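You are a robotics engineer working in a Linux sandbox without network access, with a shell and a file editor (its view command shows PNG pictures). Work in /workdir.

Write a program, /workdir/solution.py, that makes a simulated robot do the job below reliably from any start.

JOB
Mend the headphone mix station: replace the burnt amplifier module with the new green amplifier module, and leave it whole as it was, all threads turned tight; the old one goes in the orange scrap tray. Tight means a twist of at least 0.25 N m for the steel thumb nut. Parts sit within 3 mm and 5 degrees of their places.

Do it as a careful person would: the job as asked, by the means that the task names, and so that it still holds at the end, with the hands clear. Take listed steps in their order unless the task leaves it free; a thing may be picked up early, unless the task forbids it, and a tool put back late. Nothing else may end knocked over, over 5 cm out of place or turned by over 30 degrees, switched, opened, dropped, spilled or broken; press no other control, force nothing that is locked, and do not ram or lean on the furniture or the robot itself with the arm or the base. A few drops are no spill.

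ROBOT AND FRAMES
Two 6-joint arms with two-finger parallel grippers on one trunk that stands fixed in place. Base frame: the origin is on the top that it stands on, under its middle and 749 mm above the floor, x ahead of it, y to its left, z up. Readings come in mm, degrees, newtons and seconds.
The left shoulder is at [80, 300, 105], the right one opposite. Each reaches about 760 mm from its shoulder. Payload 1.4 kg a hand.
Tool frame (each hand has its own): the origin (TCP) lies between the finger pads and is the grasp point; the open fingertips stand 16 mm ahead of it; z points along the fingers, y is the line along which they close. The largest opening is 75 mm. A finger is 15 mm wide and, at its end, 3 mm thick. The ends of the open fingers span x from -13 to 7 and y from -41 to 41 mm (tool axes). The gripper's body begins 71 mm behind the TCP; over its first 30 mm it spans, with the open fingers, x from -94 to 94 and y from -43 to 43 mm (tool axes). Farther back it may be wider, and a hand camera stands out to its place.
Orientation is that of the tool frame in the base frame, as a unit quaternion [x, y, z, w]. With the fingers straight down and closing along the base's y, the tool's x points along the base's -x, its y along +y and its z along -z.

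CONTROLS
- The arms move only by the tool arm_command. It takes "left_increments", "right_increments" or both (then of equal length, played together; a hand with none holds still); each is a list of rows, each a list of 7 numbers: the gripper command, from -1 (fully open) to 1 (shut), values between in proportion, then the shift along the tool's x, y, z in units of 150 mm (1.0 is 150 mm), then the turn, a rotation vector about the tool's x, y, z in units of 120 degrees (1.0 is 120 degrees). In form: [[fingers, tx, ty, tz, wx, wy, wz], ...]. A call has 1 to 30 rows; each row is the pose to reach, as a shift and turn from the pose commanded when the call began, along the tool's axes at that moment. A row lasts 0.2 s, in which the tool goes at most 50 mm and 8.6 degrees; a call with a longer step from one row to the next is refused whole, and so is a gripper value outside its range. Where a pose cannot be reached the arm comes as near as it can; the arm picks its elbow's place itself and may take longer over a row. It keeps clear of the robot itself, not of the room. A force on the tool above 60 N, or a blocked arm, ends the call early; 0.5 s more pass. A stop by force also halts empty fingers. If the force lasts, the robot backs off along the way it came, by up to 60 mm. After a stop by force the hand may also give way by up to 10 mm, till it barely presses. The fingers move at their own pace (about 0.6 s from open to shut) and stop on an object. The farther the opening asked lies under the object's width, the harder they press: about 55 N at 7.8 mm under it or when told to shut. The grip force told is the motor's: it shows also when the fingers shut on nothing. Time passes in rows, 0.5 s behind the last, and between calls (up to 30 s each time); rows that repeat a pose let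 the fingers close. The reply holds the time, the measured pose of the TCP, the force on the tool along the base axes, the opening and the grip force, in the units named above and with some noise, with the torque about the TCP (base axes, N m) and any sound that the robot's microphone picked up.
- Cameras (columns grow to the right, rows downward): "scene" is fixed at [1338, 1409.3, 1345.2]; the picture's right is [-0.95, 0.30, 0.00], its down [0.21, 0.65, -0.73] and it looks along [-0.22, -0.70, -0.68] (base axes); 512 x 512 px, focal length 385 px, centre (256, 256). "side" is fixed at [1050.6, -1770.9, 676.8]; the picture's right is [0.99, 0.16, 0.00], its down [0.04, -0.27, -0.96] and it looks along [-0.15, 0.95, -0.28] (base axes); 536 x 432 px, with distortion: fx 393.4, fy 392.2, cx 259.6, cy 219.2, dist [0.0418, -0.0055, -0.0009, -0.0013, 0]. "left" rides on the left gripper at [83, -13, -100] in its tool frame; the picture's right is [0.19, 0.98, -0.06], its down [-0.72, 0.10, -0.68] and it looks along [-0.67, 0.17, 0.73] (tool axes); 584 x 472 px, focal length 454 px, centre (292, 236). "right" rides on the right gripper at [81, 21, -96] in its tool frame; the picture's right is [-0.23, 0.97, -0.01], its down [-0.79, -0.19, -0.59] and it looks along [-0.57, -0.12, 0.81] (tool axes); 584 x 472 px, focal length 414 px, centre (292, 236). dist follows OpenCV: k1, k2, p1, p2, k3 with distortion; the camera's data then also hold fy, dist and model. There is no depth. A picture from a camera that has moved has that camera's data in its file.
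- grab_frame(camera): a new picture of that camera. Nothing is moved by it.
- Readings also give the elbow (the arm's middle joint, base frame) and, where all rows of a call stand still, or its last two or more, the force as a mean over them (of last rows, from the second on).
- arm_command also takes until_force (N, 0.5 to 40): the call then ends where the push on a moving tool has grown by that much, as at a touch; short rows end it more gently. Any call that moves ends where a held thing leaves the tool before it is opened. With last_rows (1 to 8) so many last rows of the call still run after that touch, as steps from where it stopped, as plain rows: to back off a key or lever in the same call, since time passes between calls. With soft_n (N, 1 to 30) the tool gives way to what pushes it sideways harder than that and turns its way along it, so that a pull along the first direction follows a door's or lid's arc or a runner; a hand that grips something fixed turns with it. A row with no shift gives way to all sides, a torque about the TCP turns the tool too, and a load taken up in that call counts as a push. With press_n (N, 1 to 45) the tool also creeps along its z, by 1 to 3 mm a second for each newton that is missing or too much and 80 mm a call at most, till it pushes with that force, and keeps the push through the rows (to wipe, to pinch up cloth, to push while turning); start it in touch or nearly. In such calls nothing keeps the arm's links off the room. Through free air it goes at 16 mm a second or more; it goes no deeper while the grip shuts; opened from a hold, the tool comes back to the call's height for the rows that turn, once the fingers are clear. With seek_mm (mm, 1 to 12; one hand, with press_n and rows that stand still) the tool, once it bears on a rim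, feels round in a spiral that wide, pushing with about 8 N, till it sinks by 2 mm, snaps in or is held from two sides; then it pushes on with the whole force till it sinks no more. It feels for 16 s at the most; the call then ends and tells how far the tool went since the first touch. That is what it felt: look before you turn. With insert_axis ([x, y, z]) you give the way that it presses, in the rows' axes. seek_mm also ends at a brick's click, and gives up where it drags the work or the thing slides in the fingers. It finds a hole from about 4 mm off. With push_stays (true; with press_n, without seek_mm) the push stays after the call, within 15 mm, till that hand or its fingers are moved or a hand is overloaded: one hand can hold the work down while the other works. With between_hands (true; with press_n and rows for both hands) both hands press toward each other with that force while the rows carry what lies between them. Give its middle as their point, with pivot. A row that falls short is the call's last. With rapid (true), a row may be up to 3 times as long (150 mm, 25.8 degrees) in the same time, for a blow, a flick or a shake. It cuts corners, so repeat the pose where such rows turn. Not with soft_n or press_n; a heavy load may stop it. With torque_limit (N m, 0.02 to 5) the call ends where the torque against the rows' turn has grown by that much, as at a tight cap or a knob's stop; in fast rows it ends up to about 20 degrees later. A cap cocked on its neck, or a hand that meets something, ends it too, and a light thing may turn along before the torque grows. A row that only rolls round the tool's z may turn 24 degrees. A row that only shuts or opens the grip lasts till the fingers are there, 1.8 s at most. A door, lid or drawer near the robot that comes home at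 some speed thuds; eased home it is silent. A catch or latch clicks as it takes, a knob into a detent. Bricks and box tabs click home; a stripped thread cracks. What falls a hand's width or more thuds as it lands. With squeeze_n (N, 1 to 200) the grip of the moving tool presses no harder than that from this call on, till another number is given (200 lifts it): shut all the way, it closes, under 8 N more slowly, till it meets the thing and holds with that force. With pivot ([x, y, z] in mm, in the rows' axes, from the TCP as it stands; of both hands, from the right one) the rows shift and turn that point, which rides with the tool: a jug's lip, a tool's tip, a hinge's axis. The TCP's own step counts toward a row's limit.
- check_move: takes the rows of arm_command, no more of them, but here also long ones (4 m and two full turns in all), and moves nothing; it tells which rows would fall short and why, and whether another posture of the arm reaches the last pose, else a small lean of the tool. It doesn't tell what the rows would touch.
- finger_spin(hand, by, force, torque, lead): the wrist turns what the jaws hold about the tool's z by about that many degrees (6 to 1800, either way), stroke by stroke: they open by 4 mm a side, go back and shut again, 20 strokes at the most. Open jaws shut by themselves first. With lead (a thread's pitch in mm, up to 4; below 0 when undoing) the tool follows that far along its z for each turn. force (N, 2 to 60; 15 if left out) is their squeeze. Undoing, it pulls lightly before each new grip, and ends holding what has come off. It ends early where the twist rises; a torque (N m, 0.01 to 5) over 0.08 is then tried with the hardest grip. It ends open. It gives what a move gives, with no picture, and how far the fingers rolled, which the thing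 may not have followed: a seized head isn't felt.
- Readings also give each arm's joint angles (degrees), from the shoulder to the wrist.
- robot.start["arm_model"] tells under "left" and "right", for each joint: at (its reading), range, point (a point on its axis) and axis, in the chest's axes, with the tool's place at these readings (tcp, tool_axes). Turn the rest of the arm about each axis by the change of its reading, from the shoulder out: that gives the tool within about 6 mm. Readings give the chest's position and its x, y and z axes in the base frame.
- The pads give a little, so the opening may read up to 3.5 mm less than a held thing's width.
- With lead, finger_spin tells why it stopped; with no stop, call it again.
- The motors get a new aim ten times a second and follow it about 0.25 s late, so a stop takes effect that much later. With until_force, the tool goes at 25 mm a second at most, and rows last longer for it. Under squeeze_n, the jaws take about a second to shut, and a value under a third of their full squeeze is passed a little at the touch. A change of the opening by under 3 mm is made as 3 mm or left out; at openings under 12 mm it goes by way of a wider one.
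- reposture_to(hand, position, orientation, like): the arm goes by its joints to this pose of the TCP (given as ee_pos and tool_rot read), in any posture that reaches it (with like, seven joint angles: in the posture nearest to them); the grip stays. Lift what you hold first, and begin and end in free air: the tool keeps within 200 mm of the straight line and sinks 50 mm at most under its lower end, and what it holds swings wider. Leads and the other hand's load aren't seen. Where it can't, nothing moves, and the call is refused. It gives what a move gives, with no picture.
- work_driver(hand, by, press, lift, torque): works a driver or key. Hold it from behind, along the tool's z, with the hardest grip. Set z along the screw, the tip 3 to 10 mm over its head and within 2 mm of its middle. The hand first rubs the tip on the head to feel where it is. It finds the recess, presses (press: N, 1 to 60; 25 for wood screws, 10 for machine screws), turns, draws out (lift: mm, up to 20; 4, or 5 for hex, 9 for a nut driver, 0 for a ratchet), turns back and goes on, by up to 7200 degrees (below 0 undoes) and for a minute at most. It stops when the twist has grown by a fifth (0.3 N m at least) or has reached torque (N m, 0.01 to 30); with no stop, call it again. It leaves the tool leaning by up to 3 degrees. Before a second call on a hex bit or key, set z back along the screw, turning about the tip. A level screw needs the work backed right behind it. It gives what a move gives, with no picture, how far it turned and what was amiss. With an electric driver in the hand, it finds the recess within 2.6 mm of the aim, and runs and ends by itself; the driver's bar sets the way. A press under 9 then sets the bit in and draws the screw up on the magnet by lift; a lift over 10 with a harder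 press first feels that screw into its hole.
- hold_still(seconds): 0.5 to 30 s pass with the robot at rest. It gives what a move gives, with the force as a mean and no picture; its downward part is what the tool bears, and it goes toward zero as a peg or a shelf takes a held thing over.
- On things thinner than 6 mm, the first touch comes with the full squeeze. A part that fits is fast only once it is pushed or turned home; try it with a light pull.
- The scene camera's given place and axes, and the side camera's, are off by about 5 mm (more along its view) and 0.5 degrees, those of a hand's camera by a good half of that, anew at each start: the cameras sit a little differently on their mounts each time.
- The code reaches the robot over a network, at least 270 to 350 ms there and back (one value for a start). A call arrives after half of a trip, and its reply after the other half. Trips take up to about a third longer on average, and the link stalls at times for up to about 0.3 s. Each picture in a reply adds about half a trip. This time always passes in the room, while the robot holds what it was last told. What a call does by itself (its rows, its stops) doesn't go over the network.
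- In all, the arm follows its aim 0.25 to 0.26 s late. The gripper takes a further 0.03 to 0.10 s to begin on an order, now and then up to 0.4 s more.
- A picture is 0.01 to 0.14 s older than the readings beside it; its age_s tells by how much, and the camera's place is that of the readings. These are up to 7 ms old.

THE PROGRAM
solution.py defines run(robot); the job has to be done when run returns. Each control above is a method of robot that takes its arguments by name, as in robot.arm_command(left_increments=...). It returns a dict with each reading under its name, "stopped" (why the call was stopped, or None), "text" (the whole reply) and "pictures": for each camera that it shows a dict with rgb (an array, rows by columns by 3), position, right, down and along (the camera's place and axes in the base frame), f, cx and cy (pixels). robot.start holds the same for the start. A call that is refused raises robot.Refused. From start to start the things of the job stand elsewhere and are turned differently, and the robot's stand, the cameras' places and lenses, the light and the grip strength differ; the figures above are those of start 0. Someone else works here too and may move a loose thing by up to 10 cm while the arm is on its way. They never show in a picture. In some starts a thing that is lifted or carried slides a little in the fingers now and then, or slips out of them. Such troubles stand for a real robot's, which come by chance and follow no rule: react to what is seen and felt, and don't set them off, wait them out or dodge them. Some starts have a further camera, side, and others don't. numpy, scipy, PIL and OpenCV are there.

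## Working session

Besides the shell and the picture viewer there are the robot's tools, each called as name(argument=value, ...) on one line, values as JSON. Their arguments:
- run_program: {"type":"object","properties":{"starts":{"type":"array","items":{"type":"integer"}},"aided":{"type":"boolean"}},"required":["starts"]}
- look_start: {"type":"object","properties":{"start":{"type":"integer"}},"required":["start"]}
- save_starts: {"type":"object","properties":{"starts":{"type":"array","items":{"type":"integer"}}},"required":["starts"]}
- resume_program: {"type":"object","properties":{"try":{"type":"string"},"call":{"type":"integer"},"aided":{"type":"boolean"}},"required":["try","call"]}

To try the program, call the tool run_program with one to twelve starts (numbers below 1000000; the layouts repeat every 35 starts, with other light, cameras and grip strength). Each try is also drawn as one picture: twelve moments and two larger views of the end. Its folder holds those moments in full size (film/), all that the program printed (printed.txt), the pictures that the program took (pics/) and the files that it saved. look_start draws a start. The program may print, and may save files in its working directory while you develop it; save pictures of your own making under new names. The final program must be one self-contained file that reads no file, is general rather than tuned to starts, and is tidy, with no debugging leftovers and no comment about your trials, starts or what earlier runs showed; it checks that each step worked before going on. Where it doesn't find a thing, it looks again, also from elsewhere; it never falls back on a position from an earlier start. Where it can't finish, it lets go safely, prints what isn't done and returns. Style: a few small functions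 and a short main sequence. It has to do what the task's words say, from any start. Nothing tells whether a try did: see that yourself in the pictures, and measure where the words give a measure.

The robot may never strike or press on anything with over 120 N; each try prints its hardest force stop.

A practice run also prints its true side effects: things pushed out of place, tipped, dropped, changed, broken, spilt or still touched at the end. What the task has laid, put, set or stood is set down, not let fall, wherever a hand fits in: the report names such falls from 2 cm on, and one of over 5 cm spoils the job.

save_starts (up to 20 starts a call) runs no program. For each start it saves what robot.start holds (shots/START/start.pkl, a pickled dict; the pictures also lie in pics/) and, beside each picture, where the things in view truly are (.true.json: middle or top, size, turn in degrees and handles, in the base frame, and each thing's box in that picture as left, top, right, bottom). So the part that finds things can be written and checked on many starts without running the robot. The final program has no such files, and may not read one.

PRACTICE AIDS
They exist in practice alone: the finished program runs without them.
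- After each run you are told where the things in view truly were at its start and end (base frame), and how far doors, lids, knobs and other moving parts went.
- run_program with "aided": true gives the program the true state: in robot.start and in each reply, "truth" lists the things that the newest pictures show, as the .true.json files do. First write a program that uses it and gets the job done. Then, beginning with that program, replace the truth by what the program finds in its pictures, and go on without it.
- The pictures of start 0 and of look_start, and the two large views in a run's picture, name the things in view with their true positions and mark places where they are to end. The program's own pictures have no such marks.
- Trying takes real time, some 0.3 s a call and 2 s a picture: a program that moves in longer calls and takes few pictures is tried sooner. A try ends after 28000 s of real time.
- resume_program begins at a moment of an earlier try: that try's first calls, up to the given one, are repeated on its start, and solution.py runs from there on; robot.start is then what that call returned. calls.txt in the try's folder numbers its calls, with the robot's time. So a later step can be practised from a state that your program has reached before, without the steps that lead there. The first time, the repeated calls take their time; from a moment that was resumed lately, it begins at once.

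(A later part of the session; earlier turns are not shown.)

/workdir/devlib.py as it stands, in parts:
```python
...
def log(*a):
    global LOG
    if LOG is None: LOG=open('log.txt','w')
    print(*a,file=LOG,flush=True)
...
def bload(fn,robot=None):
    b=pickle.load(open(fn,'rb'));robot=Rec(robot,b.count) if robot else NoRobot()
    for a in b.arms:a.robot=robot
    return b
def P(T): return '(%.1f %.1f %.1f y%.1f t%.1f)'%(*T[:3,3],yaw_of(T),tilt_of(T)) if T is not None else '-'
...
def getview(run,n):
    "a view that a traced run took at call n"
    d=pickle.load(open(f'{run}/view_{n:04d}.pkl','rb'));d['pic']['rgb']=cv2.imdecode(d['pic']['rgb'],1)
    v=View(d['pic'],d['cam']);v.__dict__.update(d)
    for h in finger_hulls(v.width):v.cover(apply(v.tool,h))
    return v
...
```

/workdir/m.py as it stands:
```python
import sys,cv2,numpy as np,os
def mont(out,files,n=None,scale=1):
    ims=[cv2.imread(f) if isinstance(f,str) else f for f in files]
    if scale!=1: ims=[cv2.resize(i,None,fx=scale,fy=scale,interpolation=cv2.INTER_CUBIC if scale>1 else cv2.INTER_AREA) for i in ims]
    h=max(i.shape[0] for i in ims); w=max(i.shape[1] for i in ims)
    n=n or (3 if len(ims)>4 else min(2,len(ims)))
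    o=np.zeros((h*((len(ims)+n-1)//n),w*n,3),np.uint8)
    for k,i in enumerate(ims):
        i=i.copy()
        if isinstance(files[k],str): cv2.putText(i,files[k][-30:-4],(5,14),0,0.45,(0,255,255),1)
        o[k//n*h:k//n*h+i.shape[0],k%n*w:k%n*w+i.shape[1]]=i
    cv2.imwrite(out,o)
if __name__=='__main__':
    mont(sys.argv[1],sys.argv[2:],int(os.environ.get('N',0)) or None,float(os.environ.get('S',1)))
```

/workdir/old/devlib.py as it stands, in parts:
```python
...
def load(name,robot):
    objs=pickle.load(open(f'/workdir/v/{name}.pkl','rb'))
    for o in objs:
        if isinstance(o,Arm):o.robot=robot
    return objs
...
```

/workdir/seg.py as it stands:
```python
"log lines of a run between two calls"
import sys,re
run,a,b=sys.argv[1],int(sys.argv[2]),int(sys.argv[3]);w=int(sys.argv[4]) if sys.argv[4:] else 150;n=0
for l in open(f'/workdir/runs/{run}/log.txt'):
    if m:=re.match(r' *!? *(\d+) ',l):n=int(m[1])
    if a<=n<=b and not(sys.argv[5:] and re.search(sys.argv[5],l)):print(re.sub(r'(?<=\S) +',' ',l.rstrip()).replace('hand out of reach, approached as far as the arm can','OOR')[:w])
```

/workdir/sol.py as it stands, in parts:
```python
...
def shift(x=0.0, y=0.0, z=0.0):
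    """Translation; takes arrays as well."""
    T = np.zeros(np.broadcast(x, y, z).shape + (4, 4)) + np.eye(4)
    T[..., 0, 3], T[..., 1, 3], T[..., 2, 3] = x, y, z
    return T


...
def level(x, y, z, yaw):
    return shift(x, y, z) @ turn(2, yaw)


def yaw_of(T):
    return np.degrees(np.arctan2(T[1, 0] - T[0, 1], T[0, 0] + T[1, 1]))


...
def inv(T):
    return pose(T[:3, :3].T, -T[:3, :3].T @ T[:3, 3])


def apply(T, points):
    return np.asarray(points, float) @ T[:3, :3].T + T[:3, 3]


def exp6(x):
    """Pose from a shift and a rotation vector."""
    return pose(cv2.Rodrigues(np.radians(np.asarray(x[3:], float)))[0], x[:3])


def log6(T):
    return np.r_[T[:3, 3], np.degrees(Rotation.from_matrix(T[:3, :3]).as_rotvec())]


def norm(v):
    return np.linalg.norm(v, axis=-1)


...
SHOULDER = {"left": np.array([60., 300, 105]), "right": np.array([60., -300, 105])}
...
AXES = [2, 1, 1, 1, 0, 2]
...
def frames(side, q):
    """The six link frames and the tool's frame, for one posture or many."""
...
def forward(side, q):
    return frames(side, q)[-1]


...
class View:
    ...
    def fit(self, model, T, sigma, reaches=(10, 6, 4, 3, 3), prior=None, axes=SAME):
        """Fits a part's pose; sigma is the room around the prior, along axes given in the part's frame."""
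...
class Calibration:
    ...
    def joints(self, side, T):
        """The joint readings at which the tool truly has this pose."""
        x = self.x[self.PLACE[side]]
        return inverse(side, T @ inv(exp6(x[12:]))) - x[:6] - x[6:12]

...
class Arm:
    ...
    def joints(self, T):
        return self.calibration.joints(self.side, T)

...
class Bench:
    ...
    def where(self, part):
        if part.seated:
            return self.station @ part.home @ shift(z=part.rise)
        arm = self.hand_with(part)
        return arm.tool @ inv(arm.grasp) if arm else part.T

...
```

```bash
cd /workdir && python seg.py 050_start43 630 1200 200 | grep -E "sight|locate faceplate = True \(2[89]|x lay" | head -70; cat far.py; cat jl.py
```

```text
  636 sight left 0.95/422 [ 1.6 8.05 -8.17 0.43 -0.46 0.02] moved [-1.44 5.18 -0.06]
 659 locate faceplate = True (289.6 -12.2 42.6 y110.9 t0.2)
   664 locate faceplate = True (290.4 -12.9 42.6 y110.8 t0.2)
   669 locate faceplate = True (290.6 -11.8 42.2 y110.8 t0.1)
 687 x lay_plate: the faceplate does not sit right
  696 sight left 0.94/440 [ 0.32 -3.78 -1.95 -0.27 0.34 0.13] moved [-0.07 -1.02 0.12]
  718 sight left 0.94/415 [ 2.35 -0.45 -3.28 0.07 -0.08 0.27] moved [0.2 0.46 0.09]
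 736 locate faceplate = True (288.4 -10.6 43.3 y111.5 t0.3)
   741 locate faceplate = True (290.5 -10.7 43.4 y111.3 t0.1)
   746 locate faceplate = True (290.4 -10.9 42.7 y111.2 t0.1)
 763 x lay_plate: the faceplate does not sit right
  770 sight right 0.96/377 [ 0.43 -2.22 -1.06 0.1 -0.18 -0.03] moved [ 0.13 -0.89 0.06]
  788 sight left 0.90/256 [ 0.92 0.19 -1.74 0.18 0. 0.03] moved [0.1 0.05 0.01]
 816 locate faceplate = True (288.2 -11.9 44.6 y111.4 t0.0)
   821 locate faceplate = True (289.6 -13.6 43.8 y111.3 t0.2)
   825 locate faceplate = True (288.3 -11.1 44.1 y111.4 t0.1)
 842 x lay_plate: the faceplate does not sit right
  849 sight right 0.93/354 [-0.36 -1.07 -0.12 -0.12 -0.01 -0.03] moved [-0.01 -0.07 0.01]
  867 sight left 0.94/350 [ 0.57 1.24 0.02 -0.04 0.09 -0.04] moved [0.16 0.22 0.04]
 898 locate faceplate = True (288.1 -12.5 44.6 y111.4 t0.3)
   903 locate faceplate = True (289.1 -12.9 44.6 y111.3 t0.1)
   908 locate faceplate = True (289.2 -11.9 43.9 y111.3 t0.1)
 926 x lay_plate: the faceplate does not sit right
  933 sight right 0.97/358 [ 0.28 0.52 -0.18 0.18 0.02 -0.01] moved [ 0.02 -0.03 0. ]
  951 sight left 0.94/386 [-0.73 -1.36 -0.16 -0.03 0.25 0.23] moved [-0.3 -0.01 0.02]
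 981 locate faceplate = True (288.9 -13.4 44.5 y111.6 t0.2)
   986 locate faceplate = True (289.8 -12.9 45.0 y111.6 t0.1)
   991 locate faceplate = True (289.2 -12.0 44.0 y111.6 t0.1)
 1008 x lay_plate: the faceplate does not sit right
  1017 sight left 0.93/430 [ 0.14 1.25 0.11 0.09 0.22 -0.04] moved [0.08 0.1 0.02]
  1037 sight left 0.94/427 [ 0.78 0.73 -0.69 0.3 -0.16 0.05] moved [0.1 0.02 0.01]
 1057 locate faceplate = True (288.4 -12.8 44.9 y111.7 t0.2)
   1063 locate faceplate = True (290.4 -12.8 44.1 y111.4 t0.4)
   1067 locate faceplate = True (289.6 -12.9 43.0 y111.4 t0.1)
 1084 x lay_plate: the faceplate does not sit right
  1093 sight left 0.91/436 [-1.6 -1.39 0.1 -0.11 0.39 0.08] moved [-0.12 0.04 0.03]
  1114 sight left 0.88/406 [-0.71 -1.57 -1.2 -0.05 0.04 0.11] moved [-0.47 -0.24 -0.03]
 1134 locate faceplate = True (288.8 -10.9 45.5 y111.6 t0.2)
   1139 locate faceplate = True (290.9 -11.4 44.8 y111.3 t0.2)
   1144 locate faceplate = True (289.9 -9.5 45.7 y111.5 t0.2)
 1161 x lay_plate: the faceplate does not sit right
  1168 sight right 0.95/394 [ 0.67 -1.97 -1.72 -0.1 0.11 -0.21] moved [ 0.46 -0.24 -0.04]
"far.py run [calls]: where the arms ended far out"
from devlib import *
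b=bload(f'runs/{sys.argv[1]}/ck01.pkl');A={a.side:a for a in b.arms}
for l in open(f'runs/{sys.argv[1]}/joints.txt'):
    w=l.split();v=np.array(w[4:],float);q0,c0,g,c,q,l0,l1=v[:42].reshape(7,6)
    C,R=spheres(A[w[1]],q,40);k=(C[:,0]+R).argmax()
    if (w[0] in sys.argv[2:]) if len(sys.argv)>2 else (C[k,0]+R[k]>500 and 'travel' in w[2]):print(w[0],w[1],w[2],'far',(C[k]+(R[k],0,0)).round(),'tcp',A[w[1]].calibration.tool(w[1],q)[:3,3].round(),'q',q.round(),(c-q).round(1),*(('from',q0.round()) if len(sys.argv)>2 else ()))
"jl.py run first last: joint log"
import sys,numpy as np
f=lambda v:' '.join('%5.1f'%x for x in v)
for l in open(f'/workdir/runs/{sys.argv[1]}/joints.txt'):
    w=l.split()
    if int(sys.argv[2])<=int(w[0])<=int(sys.argv[3]):
        v=np.array(w[4:],float);q0,c0,g,c,q,l0,l1=v[:42].reshape(7,6)
        print(w[0],w[1][0],w[2][:6].ljust(6),'want',f(g-q0),'| err',f(q-g),'| c-q',f(c-q),*(('| lag',f(l0),f(l1)) if len(sys.argv)>4 else ()))
```

```bash
cd /workdir && cat lv.py lm.py; for r in runs/049* runs/050*; do echo $r; grep -A3 "enter .* 1 <function post_watcher.*=" $r/log.txt | grep -E "track"; done; python seg.py 050_start43 975 981 200;  python lv.py 050_start43 659 981 991 951
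```

```text
"montage of a traced run's views: lv.py run [calls...]"
from devlib import *
from m import mont
import glob
run='runs/'+sys.argv[1];ns=[int(x) for x in sys.argv[2:]] or sorted(int(f[-8:-4]) for f in glob.glob(run+'/view_*.pkl'))
ims=[]
for n in ns:
    v=getview(run,n);im=v.rgb[...,::-1].copy();cv2.putText(im,f'{n} {v.side}',(5,28),0,1,(0,255,255),2);ims.append(im)
k=1 if len(ims)<2 else 2 if len(ims)<5 else 3 if len(ims)<10 else 4 if len(ims)<17 else 6
mont('v/m1.png',ims,k,min(1,2.6/k))
"lm.py run:call[/part] ...: montage of views from several runs, with the expected part (default station) drawn"
from devlib import *
from m import mont
ims=[];b=bload('runs/047_start9/ck01.pkl');name=None
for a in sys.argv[1:]:
    if ':' in a:run,a=a.split(':')
    if '/' in a:a,name=a.split('/')
    v=getview('runs/'+run,int(a))
    for p in b.parts:p.seated,p.T=v.parts[p.name]
    p=next(p for p in b.parts if name in p.name) if name else None
    im=draw(v,p.edges,p.T,1) if p else draw(v,(b.plate if b.plate.seated else b.case).edges,v.S,1)
    cv2.putText(im,f'{run[9:]}:{a} {v.side}',(5,28),0,.8,(0,255,255),2);ims.append(im)
k=1 if len(ims)<2 else 2 if len(ims)<5 else 3 if len(ims)<10 else 4
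mont('v/m1.png',ims,k,min(1,2.4/k))
runs/049_start119
  789 track   faceplate (408.2 -26.0 36.6 y53.6 t0.0) = M0.91/261 (408.6 -25.0 38.5 y53.8 t0.2)  
runs/049_start44
  800 track   faceplate (283.8 -218.7 37.8 y-74.8 t0.0) = M0.95/201 (284.7 -220.7 41.2 y-74.8 t2.7)  
  910 track   faceplate (284.0 -219.0 37.6 y-74.9 t0.0) = M0.93/199 (285.0 -218.3 37.9 y-75.0 t0.1)  
runs/049_start48
  666 track   faceplate (174.7 30.8 37.8 y98.2 t0.0) = M0.96/275 (175.3 31.1 39.4 y97.2 t0.2)  
runs/049_start96
runs/050_start131
  672 track   faceplate (335.4 -38.3 44.6 y24.3 t0.0) = M0.94/237 (336.6 -37.8 45.5 y24.5 t0.3)  
runs/050_start154
  701 track   faceplate (410.6 -27.1 35.2 y53.1 t0.0) = M0.90/256 (410.8 -27.6 35.4 y53.1 t0.2)  
runs/050_start43
  659 track   faceplate (285.0 -13.5 39.9 y111.0 t0.0) = M0.95/257 (289.6 -12.2 42.6 y110.9 t0.2)  
  736 track   faceplate (285.5 -13.2 40.0 y111.2 t0.0) = M0.96/257 (288.4 -10.6 43.3 y111.5 t0.3)  
  816 track   faceplate (286.2 -12.7 40.3 y111.3 t0.0) = M0.95/253 (288.2 -11.9 44.6 y111.4 t0.0)  
  898 track   faceplate (286.0 -12.6 40.4 y111.4 t0.0) = M0.95/255 (288.1 -12.5 44.6 y111.4 t0.3)  
  981 track   faceplate (286.1 -12.8 40.2 y111.4 t0.0) = M0.95/254 (288.9 -13.4 44.5 y111.6 t0.2)  
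  1057 track   faceplate (285.9 -12.7 40.2 y111.4 t0.0) = M0.96/258 (288.4 -12.8 44.9 y111.7 t0.2)  
  1134 track   faceplate (286.4 -13.2 40.8 y111.4 t0.0) = M0.97/262 (288.8 -10.9 45.5 y111.6 t0.2)  
runs/050_start79
  692 track   faceplate (283.8 -219.0 37.6 y-75.3 t0.0) = M0.96/261 (284.6 -219.7 38.8 y-75.4 t0.1)  
  975 push right 1 [ 62.12 22.7 92.04 62.33 2.69 -54.4 ] = F[-0.6 -0.9 4.9] w29.6 seat[ 0.45 -1.51 3.19 0.22 -0.13 0.33]
  976 push right 0 [ 62.12 22.7 92.04 62.33 2.69 -54.4 ] = F[1.5 2.2 4.1] w29.6 seat[ 0.19 -2.59 3.85 -0.05 -0.17 0.17]
 976 enter right 1 <function post_watcher.<locals = [ 62.12 22.7 92.04 62.33 2.69 -54.4 ]
 976 t1545 > let_go right
  981 track faceplate (286.1 -12.8 40.2 y111.4 t0.0) = M0.95/254 (288.9 -13.4 44.5 y111.6 t0.2)
 981 locate faceplate = True (288.9 -13.4 44.5 y111.6 t0.2)
 981 t1550 > pick_up faceplate
  981 plan_pick faceplate = right (0.0 26.0 19.0 y0.0 t180.0)
  981 t1550 > take right faceplate (0.0 26.0 19.0 y0.0 t180.0)
```

View /workdir/v/m1.png

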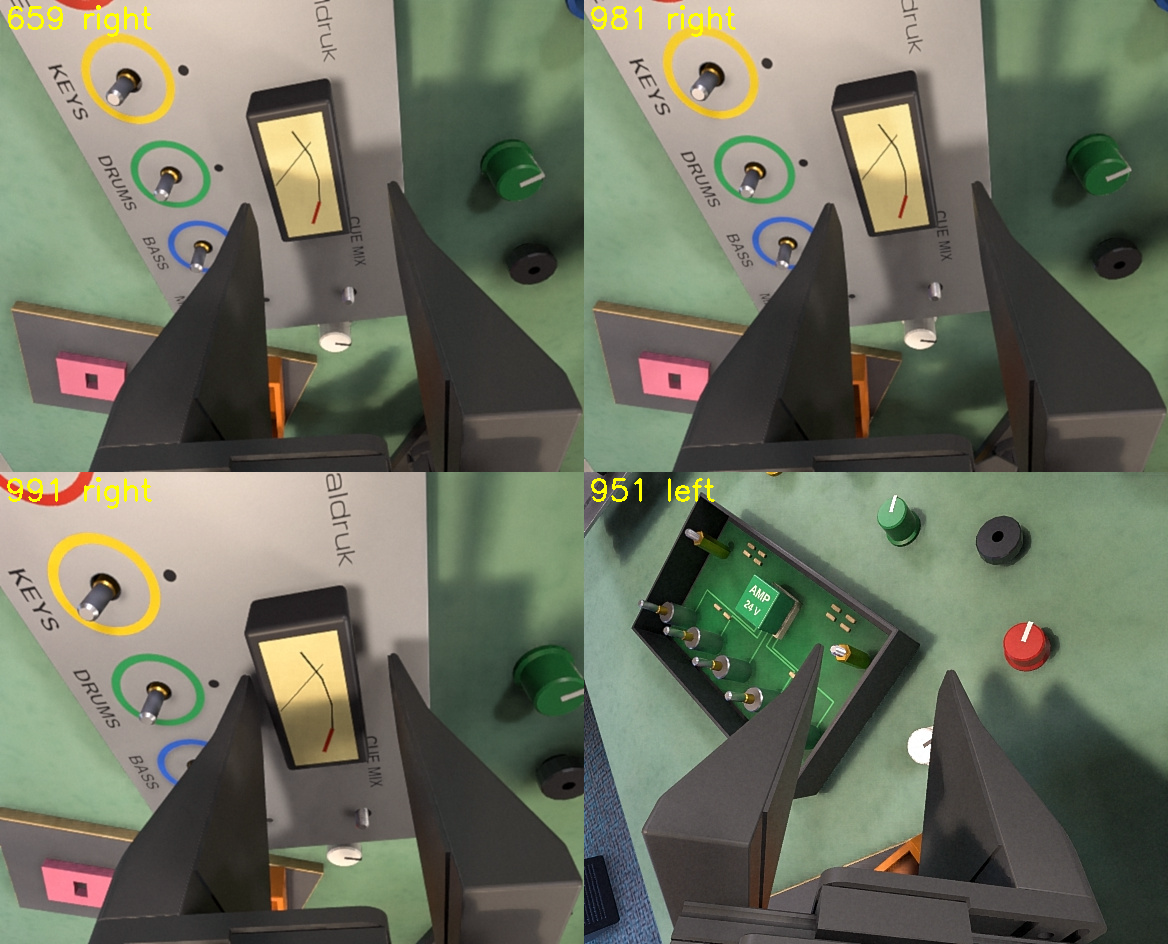

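```bash
cd /workdir && cat > x.py <<'E'
from devlib import *
import re
run='runs/'+sys.argv[1]
for l in open(run+'/log.txt'):
    if m:=re.match(r' *(\d+) sight (\w+) (\S+) (\[.*?\]) moved (.*)',l):
        n=int(m[1]);d=pickle.load(open(f'{run}/view_{n:04d}.pkl','rb'));e=np.array(m[4][1:-1].split(),float)
        if n<700 and (norm(e[:3])>1.5 or n<200):print(n,m[2][0],m[3],e.round(1),'q',d['q'].round().astype(int),P(d['S']))
E
python x.py 050_start43
```

```text
54 l 0.90/469 [ 6.5 -3.3 -5.8 -1.5 -0.8  1. ] q [-19 -23 131  43  43 -83] (290.1 -14.3 39.8 y110.0 t0.0)
59 r 0.92/464 [ 11.5 -12.6   8.   -4.5   1.6   4.1] q [ 37 -19 122  52 -28  68] (286.3 -12.1 38.7 y110.9 t0.0)
64 l 0.94/418 [ 3.6  2.3  0.9  1.  -0.6 -0.8] q [-40  -2 112  56   7 -70] (286.5 -8.6 37.7 y111.2 t0.0)
67 l 0.88/406 [-1.6 -2.   1.8 -0.1  0.2 -0. ] q [ -57   13   85   71  -12 -108] (288.1 -14.1 38.7 y111.3 t0.0)
70 l 0.88/251 [ 3.6 -1.  -0.9  0.1 -0.2 -0.1] q [-33  35  63  80  14  -4] (288.2 -15.3 41.1 y111.2 t0.0)
75 r 0.90/321 [-4.  -2.6  6.7  0.1  0.2  0. ] q [60 31 65 71  2 13] (287.9 -14.6 38.6 y111.4 t0.0)
78 r 0.84/371 [-1.2  1.2 -0.9 -0.1 -0.1 -0.2] q [ 36   5 101  62 -15   3] (291.9 -11.1 40.1 y111.8 t0.0)
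81 r 0.88/301 [ 3.1 -0.1  1.2 -0.1 -0.   0. ] q [ 52  -9 126  33 -15  76] (291.1 -11.4 41.7 y111.6 t0.0)
101 r 0.80/164 [-0.2  2.8 -1.4  0.8  0.4  0.1] q [35 28 74 76  0 38] (290.3 -11.8 40.8 y111.4 t0.0)
105 r 0.90/179 [-1.1  0.   0.1  0.4 -0.  -0.3] q [35 30 81 68  1 39] (290.3 -11.7 40.8 y111.3 t0.0)
111 l 0.80/246 [-1.6  0.1  0.1 -0.2  0.3  0.4] q [-38   3 121  18  31   1] (290.3 -11.7 40.8 y111.3 t0.0)
123 r 0.82/147 [ 0.4  2.  -0.4  0.6  0.2  0.2] q [35 29 73 76  1 39] (289.8 -11.8 40.0 y111.4 t0.0)
140 l 0.85/231 [-1.1  0.1  1.9  0.  -0.1 -0.2] q [-47  28  74  63  17  51] (290.0 -11.6 39.9 y111.5 t0.0)
144 l 0.81/200 [-0.  -0.3  0.2  0.  -0.1 -0.1] q [-48  28  82  55  17  51] (290.4 -12.3 40.7 y111.5 t0.0)
151 r 0.83/151 [ 0.8  1.4 -0.9  0.6  0.  -0.3] q [ 19  -2 126  32 -28  60] (290.5 -12.4 40.6 y111.4 t0.0)
166 l 0.90/214 [-0.3 -0.5  0.5 -0.1 -0.1 -0.1] q [-48  28  74  63  17  51] (290.7 -12.0 41.2 y111.4 t0.0)
184 r 0.95/364 [ 1.1 -2.2  1.5 -0.4 -0.4  0.4] q [53 36 62 77  2 -4] (290.8 -12.1 41.4 y111.4 t0.0)
188 r 0.91/311 [-0.9 -1.5  0.4 -0.3 -0.1 -0.4] q [52 36 71 68  2 -4] (291.2 -11.7 41.8 y111.5 t0.0)
197 l 0.62/266 [-0.5  2.3  1.3 -0.5 -0.3  0.2] q [-73  -2 127  34 -30  80] (291.3 -11.7 41.9 y111.5 t0.0)
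232 l 0.96/372 [ 2.   1.  -0.5  0.5 -0.4 -0.2] q [-42  25  80  76  -1 -46] (289.7 -10.6 42.2 y111.9 t0.0)
242 r 0.71/232 [ 0.7 -0.3 -1.7 -0.7 -0.1 -0.4] q [ 32   1 123  21 -47 -44] (289.6 -10.5 42.4 y111.9 t0.0)
282 r 0.69/226 [ 1.3 -0.9 -0.4 -0.2 -0.2 -0.1] q [ 39   5 117  32 -48 -80] (289.2 -9.2 41.7 y111.7 t0.0)
298 l 0.86/239 [ 0.6  1.3 -0.7  0.  -0.4 -0.2] q [-39  16  92  73  -2 -43] (289.1 -9.0 41.5 y111.7 t0.0)
315 r 0.98/152 [-0.2  1.6  0.1  0.6  0.2  0. ] q [ 35   9 103  64   2  69] (289.1 -9.1 41.5 y111.6 t0.0)
324 l 0.92/372 [-0.9  1.  -1.2  0.   0.3  0.2] q [-37  -3 121  38  19 -17] (289.1 -9.0 41.5 y111.6 t0.0)
350 r 0.98/123 [-1.3 -1.2  0.6 -0.2  0.  -0.4] q [ 36   7 112  59   2  94] (288.9 -9.4 41.5 y111.7 t0.0)
413 l 0.92/223 [-0.7  0.4  2.2  0.2 -0.1 -0.2] q [-53  15  97  69   0 -12] (288.8 -9.7 41.6 y111.7 t0.0)
416 l 0.94/188 [-0.4  0.3  1.6  0.3  0.   0. ] q [-53  16 101  64   0 -12] (289.0 -10.0 41.5 y111.6 t0.0)
422 r 0.71/307 [ 0.4  1.2 -2.3 -0.1 -0.   0.1] q [ 23  11 106  47 -42 -77] (289.1 -10.2 41.5 y111.6 t0.0)
442 l 0.88/147 [-1.9 -0.6  0.6  0.   0.2 -0.2] q [-64   4 109  68  -1 102] (288.7 -10.1 41.5 y111.5 t0.0)
445 l 0.89/124 [-1.3 -1.3  1.5 -0.   0.2  0.1] q [-64   5 113  63  -1 102] (289.0 -10.3 41.5 y111.4 t0.0)
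512 r 0.97/263 [1.9 0.2 2.6 0.2 0.1 0.3] q [ 62  21  84  72   2 -54] (289.4 -10.2 41.4 y111.3 t0.0)
516 r 0.93/241 [ 0.8 -0.6  1.2  0.  -0.1 -0.2] q [ 62  22  92  62   2 -54] (289.3 -9.5 41.1 y111.3 t0.0)
543 l 0.89/323 [-1.2  0.7  2.  -0.   0.  -0.2] q [-71  24  90  67 -19  89] (289.2 -9.2 40.8 y111.2 t0.0)
553 r 0.63/218 [ 0.9  1.5 -2.6  0.  -0.1 -0. ] q [ 26  11 115  39 -43 -32] (289.1 -9.8 40.6 y111.3 t0.0)
568 l 0.87/319 [ 0.6 -2.2  1.   0.1 -0.1  0.3] q [-71  25  90  67 -19  90] (288.7 -9.6 40.6 y111.1 t0.0)
636 l 0.95/422 [ 1.6  8.  -8.2  0.4 -0.5  0. ] q [  4 -17 138  74  49 -47] (289.3 -10.3 40.7 y111.1 t0.0)
696 l 0.94/440 [ 0.3 -3.8 -2.  -0.3  0.3  0.1] q [-22   6  97  67  38 -55] (285.0 -13.5 39.9 y111.0 t0.0)
```

```bash
cd /workdir && head -c 2500 cal3.py; echo; echo ------; head -c 1500 err.py; ls runs | tail -30; ls runs/050_start43 | grep -v view_ | head -40
```

```text
from sol import *
import pickle
np.set_printoptions(suppress=True,precision=2,linewidth=220)
for s in (0,2,4,8):
    S0,V=pickle.load(open(f'runs/011_start{s}/views.pkl','rb'));V=[v for v in V if v['q']>.7]
    c=Calibration();c.loosen('station',[0,0,0,0],S0);last={};E=[];A=[]
    for i,v in enumerate(V):
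        q=inverse(v['side'],v['read']);c.moved(v['side'],q-last.get(v['side'],q));last[v['side']]=q
        O=inv(v['TC'])@v['T'];E.append(log6(inv(c.landmark('station'))@c.tool(v['side'],q)@O))
        c.update(v['side'],q,'station',O,v['H']);A.append(log6(inv(c.landmark('station'))@c.tool(v['side'],q)@O))
    E=np.array(E);print(s,np.sqrt((E[np.r_[5:22,27:44]]**2).mean(0)),np.sqrt((E[np.r_[1:5,23:27]]**2).mean(0)),np.array(A).std(0),log6(inv(S0)@c.landmark('station')))
print(np.sqrt(np.diag(np.linalg.inv(v['H']))))

------
from geo import *
from dev import *
import pickle
from scipy.optimize import least_squares
np.set_printoptions(suppress=True,linewidth=200,precision=2)
TC,rd,Ts=pickle.load(open('v/o.pkl','rb'))
rec=loadrec('runs/005_start1/rec.pkl');d=rec[0][2]
k=Kin(d['arm_model']['right'],np.array(d['chest position']))
S=pose(Rot.from_euler('z',-93,degrees=True).as_matrix(),(301,-195,35))
prev=np.array(d['right_joint angles'])
for r,T in zip(rd,Ts):
    A=S@inv(T)@TC;B=readpose(r,'right');q=np.array(r['right_joint angles'])
    p,R,_,_=k.fk(q)
    qt,e,m=k.ik(A[:3,3],A[:3,:3],q);qr,e,m=k.ik(B[:3,3],B[:3,:3],q)
    print(A[:3,3]-B[:3,3],np.degrees(Rot.from_matrix(A[:3,:3]@B[:3,:3].T).as_rotvec()),'| fk',p-B[:3,3],'| dq',(qt-qr)[k.J],np.sign(q-prev)[k.J],q[k.J].round());prev=q
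038_start9
039_start2
039_start3
039_start5
039_start9
040_start5
041_start5
042_start3
043_start3
044_start2
044_start3
044_start9
045_start2
045_start26
045_start3
045_start9
046_start9
047_start61
047_start71
047_start84
047_start9
048_start0
049_start119
049_start44
049_start48
049_start96
050_start131
050_start154
050_start43
050_start79
calls.txt
ck00.pkl
ck01.pkl
ck02.pkl
ck03.pkl
ck04.pkl
ck05.pkl
ck06.pkl
ck07.pkl
ck08.pkl
ck09.pkl
ck10.pkl
ck11.pkl
ckfail.pkl
film
film.png
joints.txt
log.txt
pics
printed.txt
solution.py
```

```bash
cd /workdir && cat > getsights.py <<'E'
from devlib import *
import re,glob
b=bload('runs/050_start43/ck01.pkl');out=pickle.load(open('sights.pkl','rb')) if os.path.exists('sights.pkl') else {}
for run in sorted(glob.glob('runs/04[5-9]_*')+glob.glob('runs/05*')):
    if run in out or not os.path.exists(run+'/log.txt'):continue
    L=[];J={}
    if os.path.exists(run+'/joints.txt'):
        for l in open(run+'/joints.txt'):
            w=l.split();J.setdefault(w[1],[]).append((int(w[0]),np.array(w[4:],float)))
    for l in open(run+'/log.txt'):
        if m:=re.match(r' *(\d+) sight (\w+) (\S+) (\[.*?\]) moved (.*)',l):
            n=int(m[1]);e=np.array(m[4][1:-1].split(),float)
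            try:v=getview(run,n)
            except Exception:continue
            for p in b.parts:p.seated,p.T=v.parts[p.name]
            top=b.plate if b.plate.seated else b.case
            f=v.fit(top.edges,v.S@exp6(e),[10,10,10,5,5,5],(3,3))
            if f.information is None:continue
            js=[x for k,x in J.get(v.side,[]) if k<=n];way=np.zeros(6)
            for x in js:
                d=x[24:30]-x[:6];way=np.where(abs(d)>.3,np.sign(d),way)
            L.append(dict(n=n,side=v.side,q=v.q,O=inv(v.tool)@v.S@exp6(e),H=f.information,share=f.share,count=f.count,held=v.held,S=v.S,e=e,way=way,cq=js[-1][18:24]-v.q if js else 0*way,mount=inv(v.tool)@v.cam,top=top.name))
    out[run]=L;print(run,len(L))
pickle.dump(out,open('sights.pkl','wb'))
E
OMP_NUM_THREADS=1 python getsights.py
```

```text
runs/045_start2 0
runs/045_start26 0
runs/045_start3 0
runs/045_start9 0
runs/047_start61 134
runs/047_start71 143
runs/047_start84 106
runs/047_start9 95
runs/049_start119 146
runs/049_start44 183
runs/049_start48 142
runs/049_start96 69
runs/050_start131 164
runs/050_start154 201
runs/050_start43 81
runs/050_start79 182
```

```bash
cd /workdir && cat > gpcal.py <<'E'
from devlib import *
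from scipy.optimize import least_squares,minimize
from scipy.linalg import cho_factor,cho_solve
D=pickle.load(open('sights.pkl','rb'))
def twist(T,P):
    "6x6: perturbation of frame T (own axes) seen at frame P (own axes)"
    A=inv(P)@T;R,p=A[:3,:3],A[:3,3];X=np.array([[0,-p[2],p[1]],[p[2],0,-p[0]],[-p[1],p[0],0]])
    return np.block([[R,np.radians(X@R)],[np.zeros((3,3)),R]])
MASS=[(1,(0,0,132),1.3),(2,(-50,0,130),.9),(3,(-30,0,50),.45),(4,(0,0,30),.4),(5,(0,0,70),.6)]
def torque(side,q,held):
    F=frames(side,q);t=np.zeros(6)
    for k,c,m in MASS+[(5,(44,0,175),.48*(held=='faceplate'))]:
        p=apply(F[k],c)
        for j in range(k+1):t[j]+=np.cross(p-F[j][:3,3],(0,0,-9.81*m))@F[j][:3,AXES[j]]/1000
    return t
def prep(L):
    sides=np.array([s['side']=='right' for s in L])*1
    def res(x):
        return np.array([log6(inv(level(*x[12:]))@forward(s['side'],s['q']+x[6*k:6*k+6])@s['O']) for s,k in zip(L,sides)])
    S=L[len(L)//2]['S'];x=least_squares(lambda x:(res(x)*(.3,.3,1,3,3,1)).ravel(),np.r_[np.zeros(12),S[:3,3],yaw_of(S)],max_nfev=4).x
    r=res(x);TW=[];tq=[];ray=[]
    for s,k in zip(L,sides):
        F=frames(s['side'],s['q']+x[6*k:6*k+6]);Pp=F[6]@s['O'];TW.append([twist(T,Pp) for T in F+[shift(*SHOULDER[s['side']])]]);tq.append(torque(s['side'],s['q'],s['held']))
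        C=inv(Pp)@F[6]@s['mount'];ray.append(np.r_[C[:3,3],0,0,0])
    return dict(r=r,TW=np.array(TW),tq=np.array(tq),sides=sides,q=np.array([s['q'] for s in L]),way=np.array([s['way'] for s in L]),cq=np.array([s['cq'] for s in L]),
        C=np.array([np.linalg.inv(s['H']) for s in L]),ray=np.array(ray),n=np.array([s['n'] for s in L]),x=x,S=np.array([[*s['S'][:2,3],yaw_of(s['S'])] for s in L]),case=np.array([s['top']=='case' for s in L]))
if __name__=='__main__':
    pickle.dump({k:prep(L) for k,L in D.items() if len(L)>50},open('prep.pkl','wb'))
E
time OMP_NUM_THREADS=1 python gpcal.py
cat > gp2.py <<'E'
from gpcal import *
from scipy.linalg import block_diag
R=pickle.load(open('prep.pkl','rb'))
def feats(p):
    n=len(p['r']);Jq=np.stack([p['TW'][:,j,:,3+AXES[j]] for j in range(6)],-1);F={}
    def arm(A):return np.concatenate([A*(p['sides']==k)[:,None,None] for k in(0,1)],-1).reshape(6*n,-1)
    q=np.radians(p['q'])
    F['off']=arm(Jq)
    for j in range(6):
        J=Jq[...,j:j+1]
        F[f'sin{j}']=arm(J*np.c_[np.sin(q[:,j]),np.cos(q[:,j])][:,None])
        F[f'way{j}']=arm(J*p['way'][:,None,j:j+1])
        if 0<j<5:F[f'tq{j}']=arm(J*p['tq'][:,None,j:j+1]);F[f'sg{j}']=arm(J*np.tanh(p['tq'][:,None,j:j+1]/.1))
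        F[f'white{j}']=block_diag(*J)
    F['gain']=arm(Jq*q[:,None]);F['sin2']=arm(np.concatenate([Jq*np.sin(2*q)[:,None],Jq*np.cos(2*q)[:,None]],-1)); F['sinsin']=F.pop('sin2');j=2;F['sin2']=arm(Jq[...,2:3]*np.c_[np.sin(q[:,j]),np.cos(q[:,j])][:,None])
    F['cq']=arm(Jq*p['cq'][:,None].clip(-3,3))
    for nm,k in(('tool',6),('base',7)):F[nm+'p']=arm(p['TW'][:,k,:,:3]);F[nm+'r']=arm(p['TW'][:,k,:,3:])
    F['linkp']=arm(np.concatenate([p['TW'][:,k,:,:3] for k in range(6)],-1));F['linkr']=arm(np.concatenate([p['TW'][:,k,:,3:] for k in range(6)],-1))
    F['depth']=arm(p['ray'][...,None]/100)
    F['case']=(np.eye(6)[None]*(1,1,1,.3,.3,.3)*p['case'][:,None,None]).reshape(6*n,6)
    return F
def fixed(p):
    n=len(p['r']);K=np.zeros((n,6,n,6));mv=np.abs(np.diff(p['S'],axis=0,append=p['S'][-1:]));d=np.hypot(mv[:,0],mv[:,1]);d[:10]=0;mv[:10]=0
    for a,v in((0,.01+(d>.7)*d**2),(1,.01+(d>.7)*d**2),(5,.0009+(mv[:,2]>.25)*mv[:,2]**2),(2,0*d)):
        c=np.cumsum(v);K[:,a,:,a]=400+np.minimum.outer(c,c)
    return K.reshape(6*n,6*n)+block_diag(*p['C'])+np.diag(np.tile(np.square([.1,.1,.15,.08,.08,.06]),n))
data=[(feats(p),fixed(p),p['r'].ravel()) for k,p in R.items() if '44' not in k]
names=list(data[0][0])
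def nll(t):
    f,g=0,np.zeros(len(t))
    for F,K0,y in data:
        A=np.hstack([F[k]*np.exp(s) for k,s in zip(names,t)]);K=K0+A@A.T;c=cho_factor(K);a=cho_solve(c,y);f+=.5*y@a+np.log(np.diag(c[0])).sum()
        v=(A*cho_solve(c,A)).sum(0)-(a@A)**2;g+=np.add.reduceat(v,np.cumsum([0]+[F[k].shape[1] for k in names])[:-1])
    return f,g
if __name__=='__main__':
    o=minimize(nll,np.full(len(names),-1.6),jac=True,method='L-BFGS-B',options=dict(maxiter=40),bounds=[(-6,2)]*len(names))
    print(o.fun,{k:round(float(np.exp(s)),3) for k,s in zip(names,o.x)});pickle.dump(o.x,open('gp.pkl','wb'))
    for F,K0,y in data:
        A=np.hstack([F[k]*np.exp(s) for k,s in zip(names,o.x)]);a=np.linalg.solve(K0+A@A.T,y)
        print(*[f'{k}{(a@F[k]*np.exp(2*s)).round(2)}' for k,s in zip(names,o.x) if k[:2] in('tq','sg','wa','de') and s>-3.5])
E
time python gp2.py
```

```text
-6035.631947719451 {'off': 0.418, 'sin0': 0.021, 'way0': 0.068, 'white0': 0.089, 'sin1': 0.193, 'way1': 0.01, 'tq1': 0.033, 'sg1': 0.191, 'white1': 0.027, 'way2': 0.013, 'tq2': 0.03, 'sg2': 0.443, 'white2': 0.01, 'sin3': 0.303, 'way3': 0.013, 'tq3': 0.407, 'sg3': 0.135, 'white3': 0.06, 'sin4': 0.061, 'way4': 0.005, 'tq4': 0.283, 'sg4': 0.127, 'white4': 0.045, 'sin5': 0.018, 'way5': 0.004, 'white5': 0.023, 'gain': 0.027, 'sinsin': 0.038, 'sin2': 0.029, 'cq': 0.091, 'toolp': 0.252, 'toolr': 0.153, 'basep': 3.134, 'baser': 0.533, 'linkp': 0.567, 'linkr': 0.091, 'depth': 0.259, 'case': 0.515}
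way0[0.08 0.04] tq1[-0.02 -0.02] sg1[-0.05 -0.04] sg2[ 0.04 -0.52] tq3[-0.12 -0.38] sg3[ 0.01 -0.1 ] tq4[-0.21  0.21] sg4[-0.08 -0.13] depth[0.47 0.03]
way0[0.06 0.05] tq1[-0.03 -0.01] sg1[ 0.04 -0.13] sg2[-0.02  0.16] tq3[-0.11 -0.37] sg3[-0.03 -0.08] tq4[-0.11  0.07] sg4[-0.2  -0.01] depth[0.07 0.33]
way0[0.05 0.06] tq1[-0.05 -0.02] sg1[-0.1   0.01] sg2[0.06 0.07] tq3[ 0.07 -0.36] sg3[-0.16  0.02] tq4[-0.32 -0.02] sg4[-0.07 -0.14] depth[0.14 0.11]
way0[0.07 0.04] tq1[-0.01 -0.04] sg1[0.01 0.01] sg2[0.15 0.3 ] tq3[-0.1 -0.5] sg3[-0.01 -0.1 ] tq4[0.05 0.01] sg4[-0.09 -0.14] depth[0.14 0.  ]
way0[0.08 0.09] tq1[-0.03 -0.02] sg1[-0.09  0.08] sg2[ 0.12 -0.12] tq3[ 0.06 -0.43] sg3[-0.16 -0.12] tq4[0.02 0.4 ] sg4[-0.08 -0.16] depth[0.18 0.08]
way0[0.04 0.03] tq1[-0.02  0.01] sg1[-0.01 -0.02] sg2[ 0.06 -0.14] tq3[-0.56 -0.4 ] sg3[-0.09 -0.09] tq4[-0.1   0.02] sg4[ 0.03 -0.05] depth[0.01 0.21]
way0[0.08 0.08] tq1[-0.02 -0.03] sg1[-0.05  0.05] sg2[ 0.34 -0.27] tq3[-0.63 -0.25] sg3[-0.11 -0.13] tq4[-0.25 -0.1 ] sg4[-0.05 -0.09] depth[0.25 0.2 ]
way0[0.03 0.04] tq1[-0.02 -0.03] sg1[-0.03  0.07] sg2[-0.29 -0.79] tq3[ 0.17 -0.33] sg3[-0.07 -0.13] tq4[0.18 0.14] sg4[-0.17 -0.07] depth[ 0.2  -0.08]
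way0[0.04 0.08] tq1[-0.02 -0.03] sg1[-0.06  0.05] sg2[-0.    0.15] tq3[-0.33 -0.63] sg3[-0.15 -0.09] tq4[-0.04 -0.06] sg4[-0.06 -0.08] depth[0.47 0.07]
way0[0.05 0.1 ] tq1[-0.02 -0.01] sg1[ 0.02 -0.  ] sg2[0.28 0.4 ] tq3[-0.25 -0.52] sg3[-0.09 -0.06] tq4[ 0.03 -0.03] sg4[-0.11 -0.03] depth[0.06 0.11]
way0[0.07 0.05] tq1[-0.01 -0.03] sg1[ 0.14 -0.01] sg2[0.2  0.18] tq3[-0.12 -0.44] sg3[-0.01 -0.1 ] tq4[-0.17  0.05] sg4[-0.04 -0.11] depth[ 0.13 -0.  ]
real	0m15.304s
user	0m15.132s
sys	0m0.068s

real	0m38.863s
user	1m16.064s
sys	0m0.733s
```

```bash
cd /workdir && cat > x.py <<'E'
from gp2 import *
t=pickle.load(open('gp.pkl','rb'));t[0]=1
for F,K0,y in data:
    A=np.hstack([F[k]*np.exp(s) for k,s in zip(names,t)]);a=np.linalg.solve(K0+A@A.T,y)
    print(*[f'{k}{(a@F[k]*np.exp(2*s)).round(1)}' for k,s in zip(names,t) if k in('basep','baser','cq','case')])
M={k:[] for k in names}
for F,K0,y in data:
    A=np.hstack([F[k]*np.exp(s) for k,s in zip(names,t)]);a=np.linalg.solve(K0+A@A.T,y)
    for k,s in zip(names,t):M[k].append(a@F[k]*np.exp(2*s))
for k in('linkp','linkr','toolp','toolr','gain','sin1','sin3'):
    m=np.array(M[k]).reshape(len(data),2,-1);print(k,m.mean(0),m.std((0,1)),sep='\n')
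E
python x.py
```

```text
cq[ 0.2  0.  -0.   0.  -0.   0.1  0.1  0.1  0.   0.1  0.1 -0. ] basep[ 4.5 -4.6  2.7 -1.5 -2.5 -0.2] baser[-0.2  0.5 -0.   0.1  0.5 -0. ] case[-0.5  0.6 -0.5 -0.2  0.  -0.1]
cq[ 0.   0.   0.   0.  -0.   0.1  0.1  0.1 -0.   0.1  0.1 -0. ] basep[ 1.6 -3.3  2.  -0.  -3.   3. ] baser[-0.   1.  -0.  -0.1  1.5 -0. ] case[-0.  -0.2 -0.5 -0.1 -0.5 -0.1]
cq[ 0.1 -0.  -0.  -0.   0.1  0.1  0.1  0.1  0.   0.1  0.1  0. ] basep[-1.8 -0.3 -1.1  0.2  1.   1.4] baser[ 0.3  1.   0.   0.4  0.8 -0. ] case[ 1.   0.3 -0.9  0.  -0.3  0.2]
cq[ 0.   0.   0.  -0.   0.   0.   0.2  0.1  0.   0.1  0.1  0.1] basep[-0.5 -2.1 -0.4 -1.8  3.4  2.1] baser[-0.2  0.4  0.   0.2  0.7 -0. ] case[-0.4 -0.5 -0.7  0.1  0.1  0.3]
cq[0.1 0.  0.  0.  0.1 0.1 0.1 0.  0.  0.  0.1 0.1] basep[-0.7 -0.7 -0.4 -0.9  1.5  0.5] baser[ 0.1  0.5  0.   0.7  0.3 -0. ] case[-0.5  0.1 -0.4 -0.2  0.  -0.2]
cq[ 0.1  0.1  0.   0.1  0.2 -0.  -0.  -0.   0.   0.1  0.1  0. ] basep[ 5.7 -3.5  2.8  2.1 -3.2 -0.1] baser[-0.   0.9 -0.   0.4  1.2 -0. ] case[ 0.2  0.2 -0.4 -0.1 -0.1  2.4]
cq[ 0.1  0.  -0.   0.   0.1  0.   0.1  0.1 -0.   0.   0.1  0.1] basep[ 0.1 -0.5  1.1 -0.1  0.3  0.6] baser[-0.2  0.6  0.   0.2  0.5  0. ] case[-0.2  0.3 -0.7  0.1  0.3  0.3]
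cq[0.1 0.1 0.  0.1 0.1 0.  0.2 0.1 0.  0.1 0.1 0.2] basep[-3.4 -1.   2.3 -3.3 -0.3 -0.5] baser[-0.2  0.5  0.   0.3  0.2 -0. ] case[-0.5  0.3 -0.5  0.2  0.1  0. ]
cq[0.2 0.  0.  0.  0.2 0.  0.1 0.1 0.  0.1 0.1 0.1] basep[-0.3 -1.   0.5 -2.5  0.1  1.4] baser[ 0.2  0.6 -0.   0.6  0.5 -0. ] case[-0.3  0.2 -0.8 -0.2  0.1  0. ]
cq[ 0.2  0.   0.   0.   0.1  0.1  0.1  0.1 -0.   0.   0.1  0.1] basep[ 0.9 -3.9  1.  -0.2  4.2  0.7] baser[-0.3  1.   0.   0.5  0.6 -0. ] case[ 0.4  0.4 -0.6 -0.1  0.   0. ]
cq[ 0.1  0.  -0.   0.   0.   0.1  0.1  0.1  0.   0.1  0.1  0.1] basep[ 0.9 -2.9  0.3  0.2  1.9  3.1] baser[-1.   0.1  0.   0.2  0.7 -0. ] case[ 0.1  0.2 -0.6  0.3 -0.1 -0.1]
linkp
[[ 0.19  0.05  0.03 -0.    0.05  0.08 -0.1   0.05  0.42 -0.19  0.05 -0.14 -0.19  0.21 -0.23  0.61 -0.1  -0.23]
 [ 0.07  0.06  0.04  0.    0.06  0.26  0.01  0.06 -0.04 -0.1   0.06 -0.26 -0.1   0.11 -0.2   0.66  0.01 -0.2 ]]
[0.34 0.12 0.04 0.01 0.12 0.3  0.11 0.12 0.47 0.27 0.12 0.3  0.27 0.32 0.18 0.17 0.17 0.18]
linkr
[[ 0.03 -0.    0.    0.01 -0.    0.05 -0.01  0.   -0.01 -0.   -0.   -0.02 -0.    0.01  0.    0.    0.05  0.  ]
 [-0.02 -0.   -0.   -0.    0.   -0.02  0.01 -0.   -0.03 -0.    0.    0.01  0.    0.   -0.    0.02  0.07 -0.  ]]
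[0.05 0.   0.   0.05 0.   0.08 0.04 0.   0.04 0.   0.   0.05 0.   0.06 0.   0.04 0.04 0.  ]
toolp
[[ 0.12 -0.02 -0.05]
 [ 0.13  0.   -0.04]]
[0.03 0.03 0.03]
toolr
[[-0.02 -0.    0.01]
 [ 0.06  0.05 -0.  ]]
[0.15 0.12 0.01]
gain
[[ 0.   -0.    0.    0.    0.    0.01]
 [ 0.   -0.    0.    0.   -0.   -0.  ]]
[0.   0.   0.   0.   0.   0.02]
sin1
[[-0.07  0.08]
 [-0.09  0.01]]
[0.06 0.11]
sin3
[[ 0.05 -0.21]
 [-0.06 -0.12]]
[0.16 0.18]
```

```bash
cd /workdir && cat > gp3.py <<'E'
import gp2
from gp2 import *
Ps=[p for k,p in R.items() if '44' not in k]
for p,(F,K0,y) in zip(Ps,data):
    n=len(p['r']);Jq=np.stack([p['TW'][:,j,:,3+AXES[j]] for j in range(6)],-1);cols=[]
    for k in(0,1):
        idx=np.flatnonzero(p['sides']==k)
        for a,b in zip(idx,idx[1:]):
            cols.append((Jq*np.sqrt(abs(p['q'][b]-p['q'][a]))*((p['sides']==k)&(np.arange(n)>=b))[:,None,None]).reshape(6*n,6)/10)
    F['drift']=np.hstack(cols);F['white']=block_diag(*Jq);K0+=4*F['off']@F['off'].T
    F['len']=F['linkp'][:,[3,8,11,15,17,21,26,29,33,35]]
def test(ns):
    gp2.names[:]=ns
    o=minimize(nll,np.full(len(ns),-1.6),jac=True,method='L-BFGS-B',options=dict(maxiter=14),bounds=[(-6,2)]*len(ns));E=[];Ej=[]
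    for p,(F,K0,y) in zip(Ps,data):
        A=np.hstack([F[k]*np.exp(s) for k,s in zip(ns,o.x)]);L=np.linalg.cholesky(K0+A@A.T);z=np.linalg.solve(L,y)
        e=np.array([L[i:i+6,i:i+6]@z[i:i+6] for i in range(0,len(y),6)]);E.append(e[8:])
        new=[i for i in range(8,len(e)) if abs(p['q'][i]-p['q'][:i][p['sides'][:i]==p['sides'][i]][-1]).max()>20];Ej.append(e[new])
    E=np.vstack(E);Ej=np.vstack(Ej)
    print(round(o.fun),{k:round(float(np.exp(s)),2) for k,s in zip(ns,o.x)},'\n  rms',np.sqrt((E**2).mean(0)),'jump rms',np.sqrt((Ej**2).mean(0)),'med',np.median(abs(Ej),0),'z99',np.percentile(abs(Ej[:,2]),[90,99,100]),flush=True)
if __name__=='__main__':
    test(['white','drift','toolp','toolr'])
    test(['white','drift','toolp','toolr','basep','baser'])
    test(['white','drift','toolp','toolr','basep','baser','linkp','linkr'])
    test(['white','drift','toolp','toolr','basep','baser','linkp','linkr','case'])
    test(['white','drift','toolp','toolr','basep','baser','linkp','linkr','case','way0','tq1','tq3','sg3','tq4','sg4'])
    test(['white','drift','toolp','toolr','basep','baser','case','way0','tq1','tq3','sg3','tq4','sg4'])
E
time python gp3.py
```

```text
-4067 {'white': 0.06, 'drift': 0.36, 'toolp': 0.8, 'toolr': 0.2} 
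  rms [1.   1.01 0.85 0.21 0.21 0.34] jump rms [1.55 1.57 1.61 0.34 0.31 0.37] med [0.83 0.94 0.87 0.17 0.18 0.17] z99 [2.47 4.8  9.2 ]
-4771 {'white': 0.06, 'drift': 0.18, 'toolp': 0.77, 'toolr': 0.18, 'basep': 7.39, 'baser': 0.52} 
  rms [0.92 0.88 0.58 0.18 0.17 0.33] jump rms [1.28 1.16 0.95 0.27 0.23 0.32] med [0.7  0.72 0.45 0.16 0.13 0.15] z99 [1.34 3.32 6.45]
-4846 {'white': 0.06, 'drift': 0.16, 'toolp': 0.32, 'toolr': 0.2, 'basep': 2.21, 'baser': 0.49, 'linkp': 0.8, 'linkr': 0.08} 
  rms [0.9  0.87 0.58 0.18 0.18 0.33] jump rms [1.26 1.16 0.95 0.26 0.23 0.31] med [0.7  0.73 0.44 0.15 0.13 0.14] z99 [1.28 3.38 7.34]
-4870 {'white': 0.06, 'drift': 0.15, 'toolp': 0.3, 'toolr': 0.16, 'basep': 2.52, 'baser': 0.52, 'linkp': 0.78, 'linkr': 0.08, 'case': 0.33} 
  rms [0.9  0.87 0.56 0.18 0.17 0.33] jump rms [1.25 1.13 0.92 0.26 0.23 0.3 ] med [0.71 0.7  0.44 0.15 0.13 0.14] z99 [1.26 3.32 7.26]
-5235 {'white': 0.06, 'drift': 0.09, 'toolp': 0.41, 'toolr': 0.16, 'basep': 2.04, 'baser': 0.55, 'linkp': 0.59, 'linkr': 0.08, 'case': 0.41, 'way0': 0.08, 'tq1': 0.03, 'tq3': 0.42, 'sg3': 0.17, 'tq4': 0.2, 'sg4': 0.15} 
  rms [0.86 0.8  0.52 0.18 0.16 0.32] jump rms [1.15 0.97 0.8  0.24 0.2  0.27] med [0.56 0.57 0.38 0.14 0.1  0.13] z99 [1.12 2.85 5.27]
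-5202 {'white': 0.06, 'drift': 0.1, 'toolp': 0.89, 'toolr': 0.19, 'basep': 4.8, 'baser': 0.55, 'case': 0.43, 'way0': 0.08, 'tq1': 0.03, 'tq3': 0.4, 'sg3': 0.18, 'tq4': 0.2, 'sg4': 0.16} 
  rms [0.87 0.79 0.53 0.18 0.16 0.32] jump rms [1.17 0.94 0.81 0.24 0.2  0.27] med [0.57 0.58 0.35 0.13 0.1  0.13] z99 [1.18 3.07 5.54]
real	1m55.761s
user	3m48.106s
sys	0m1.378s
```

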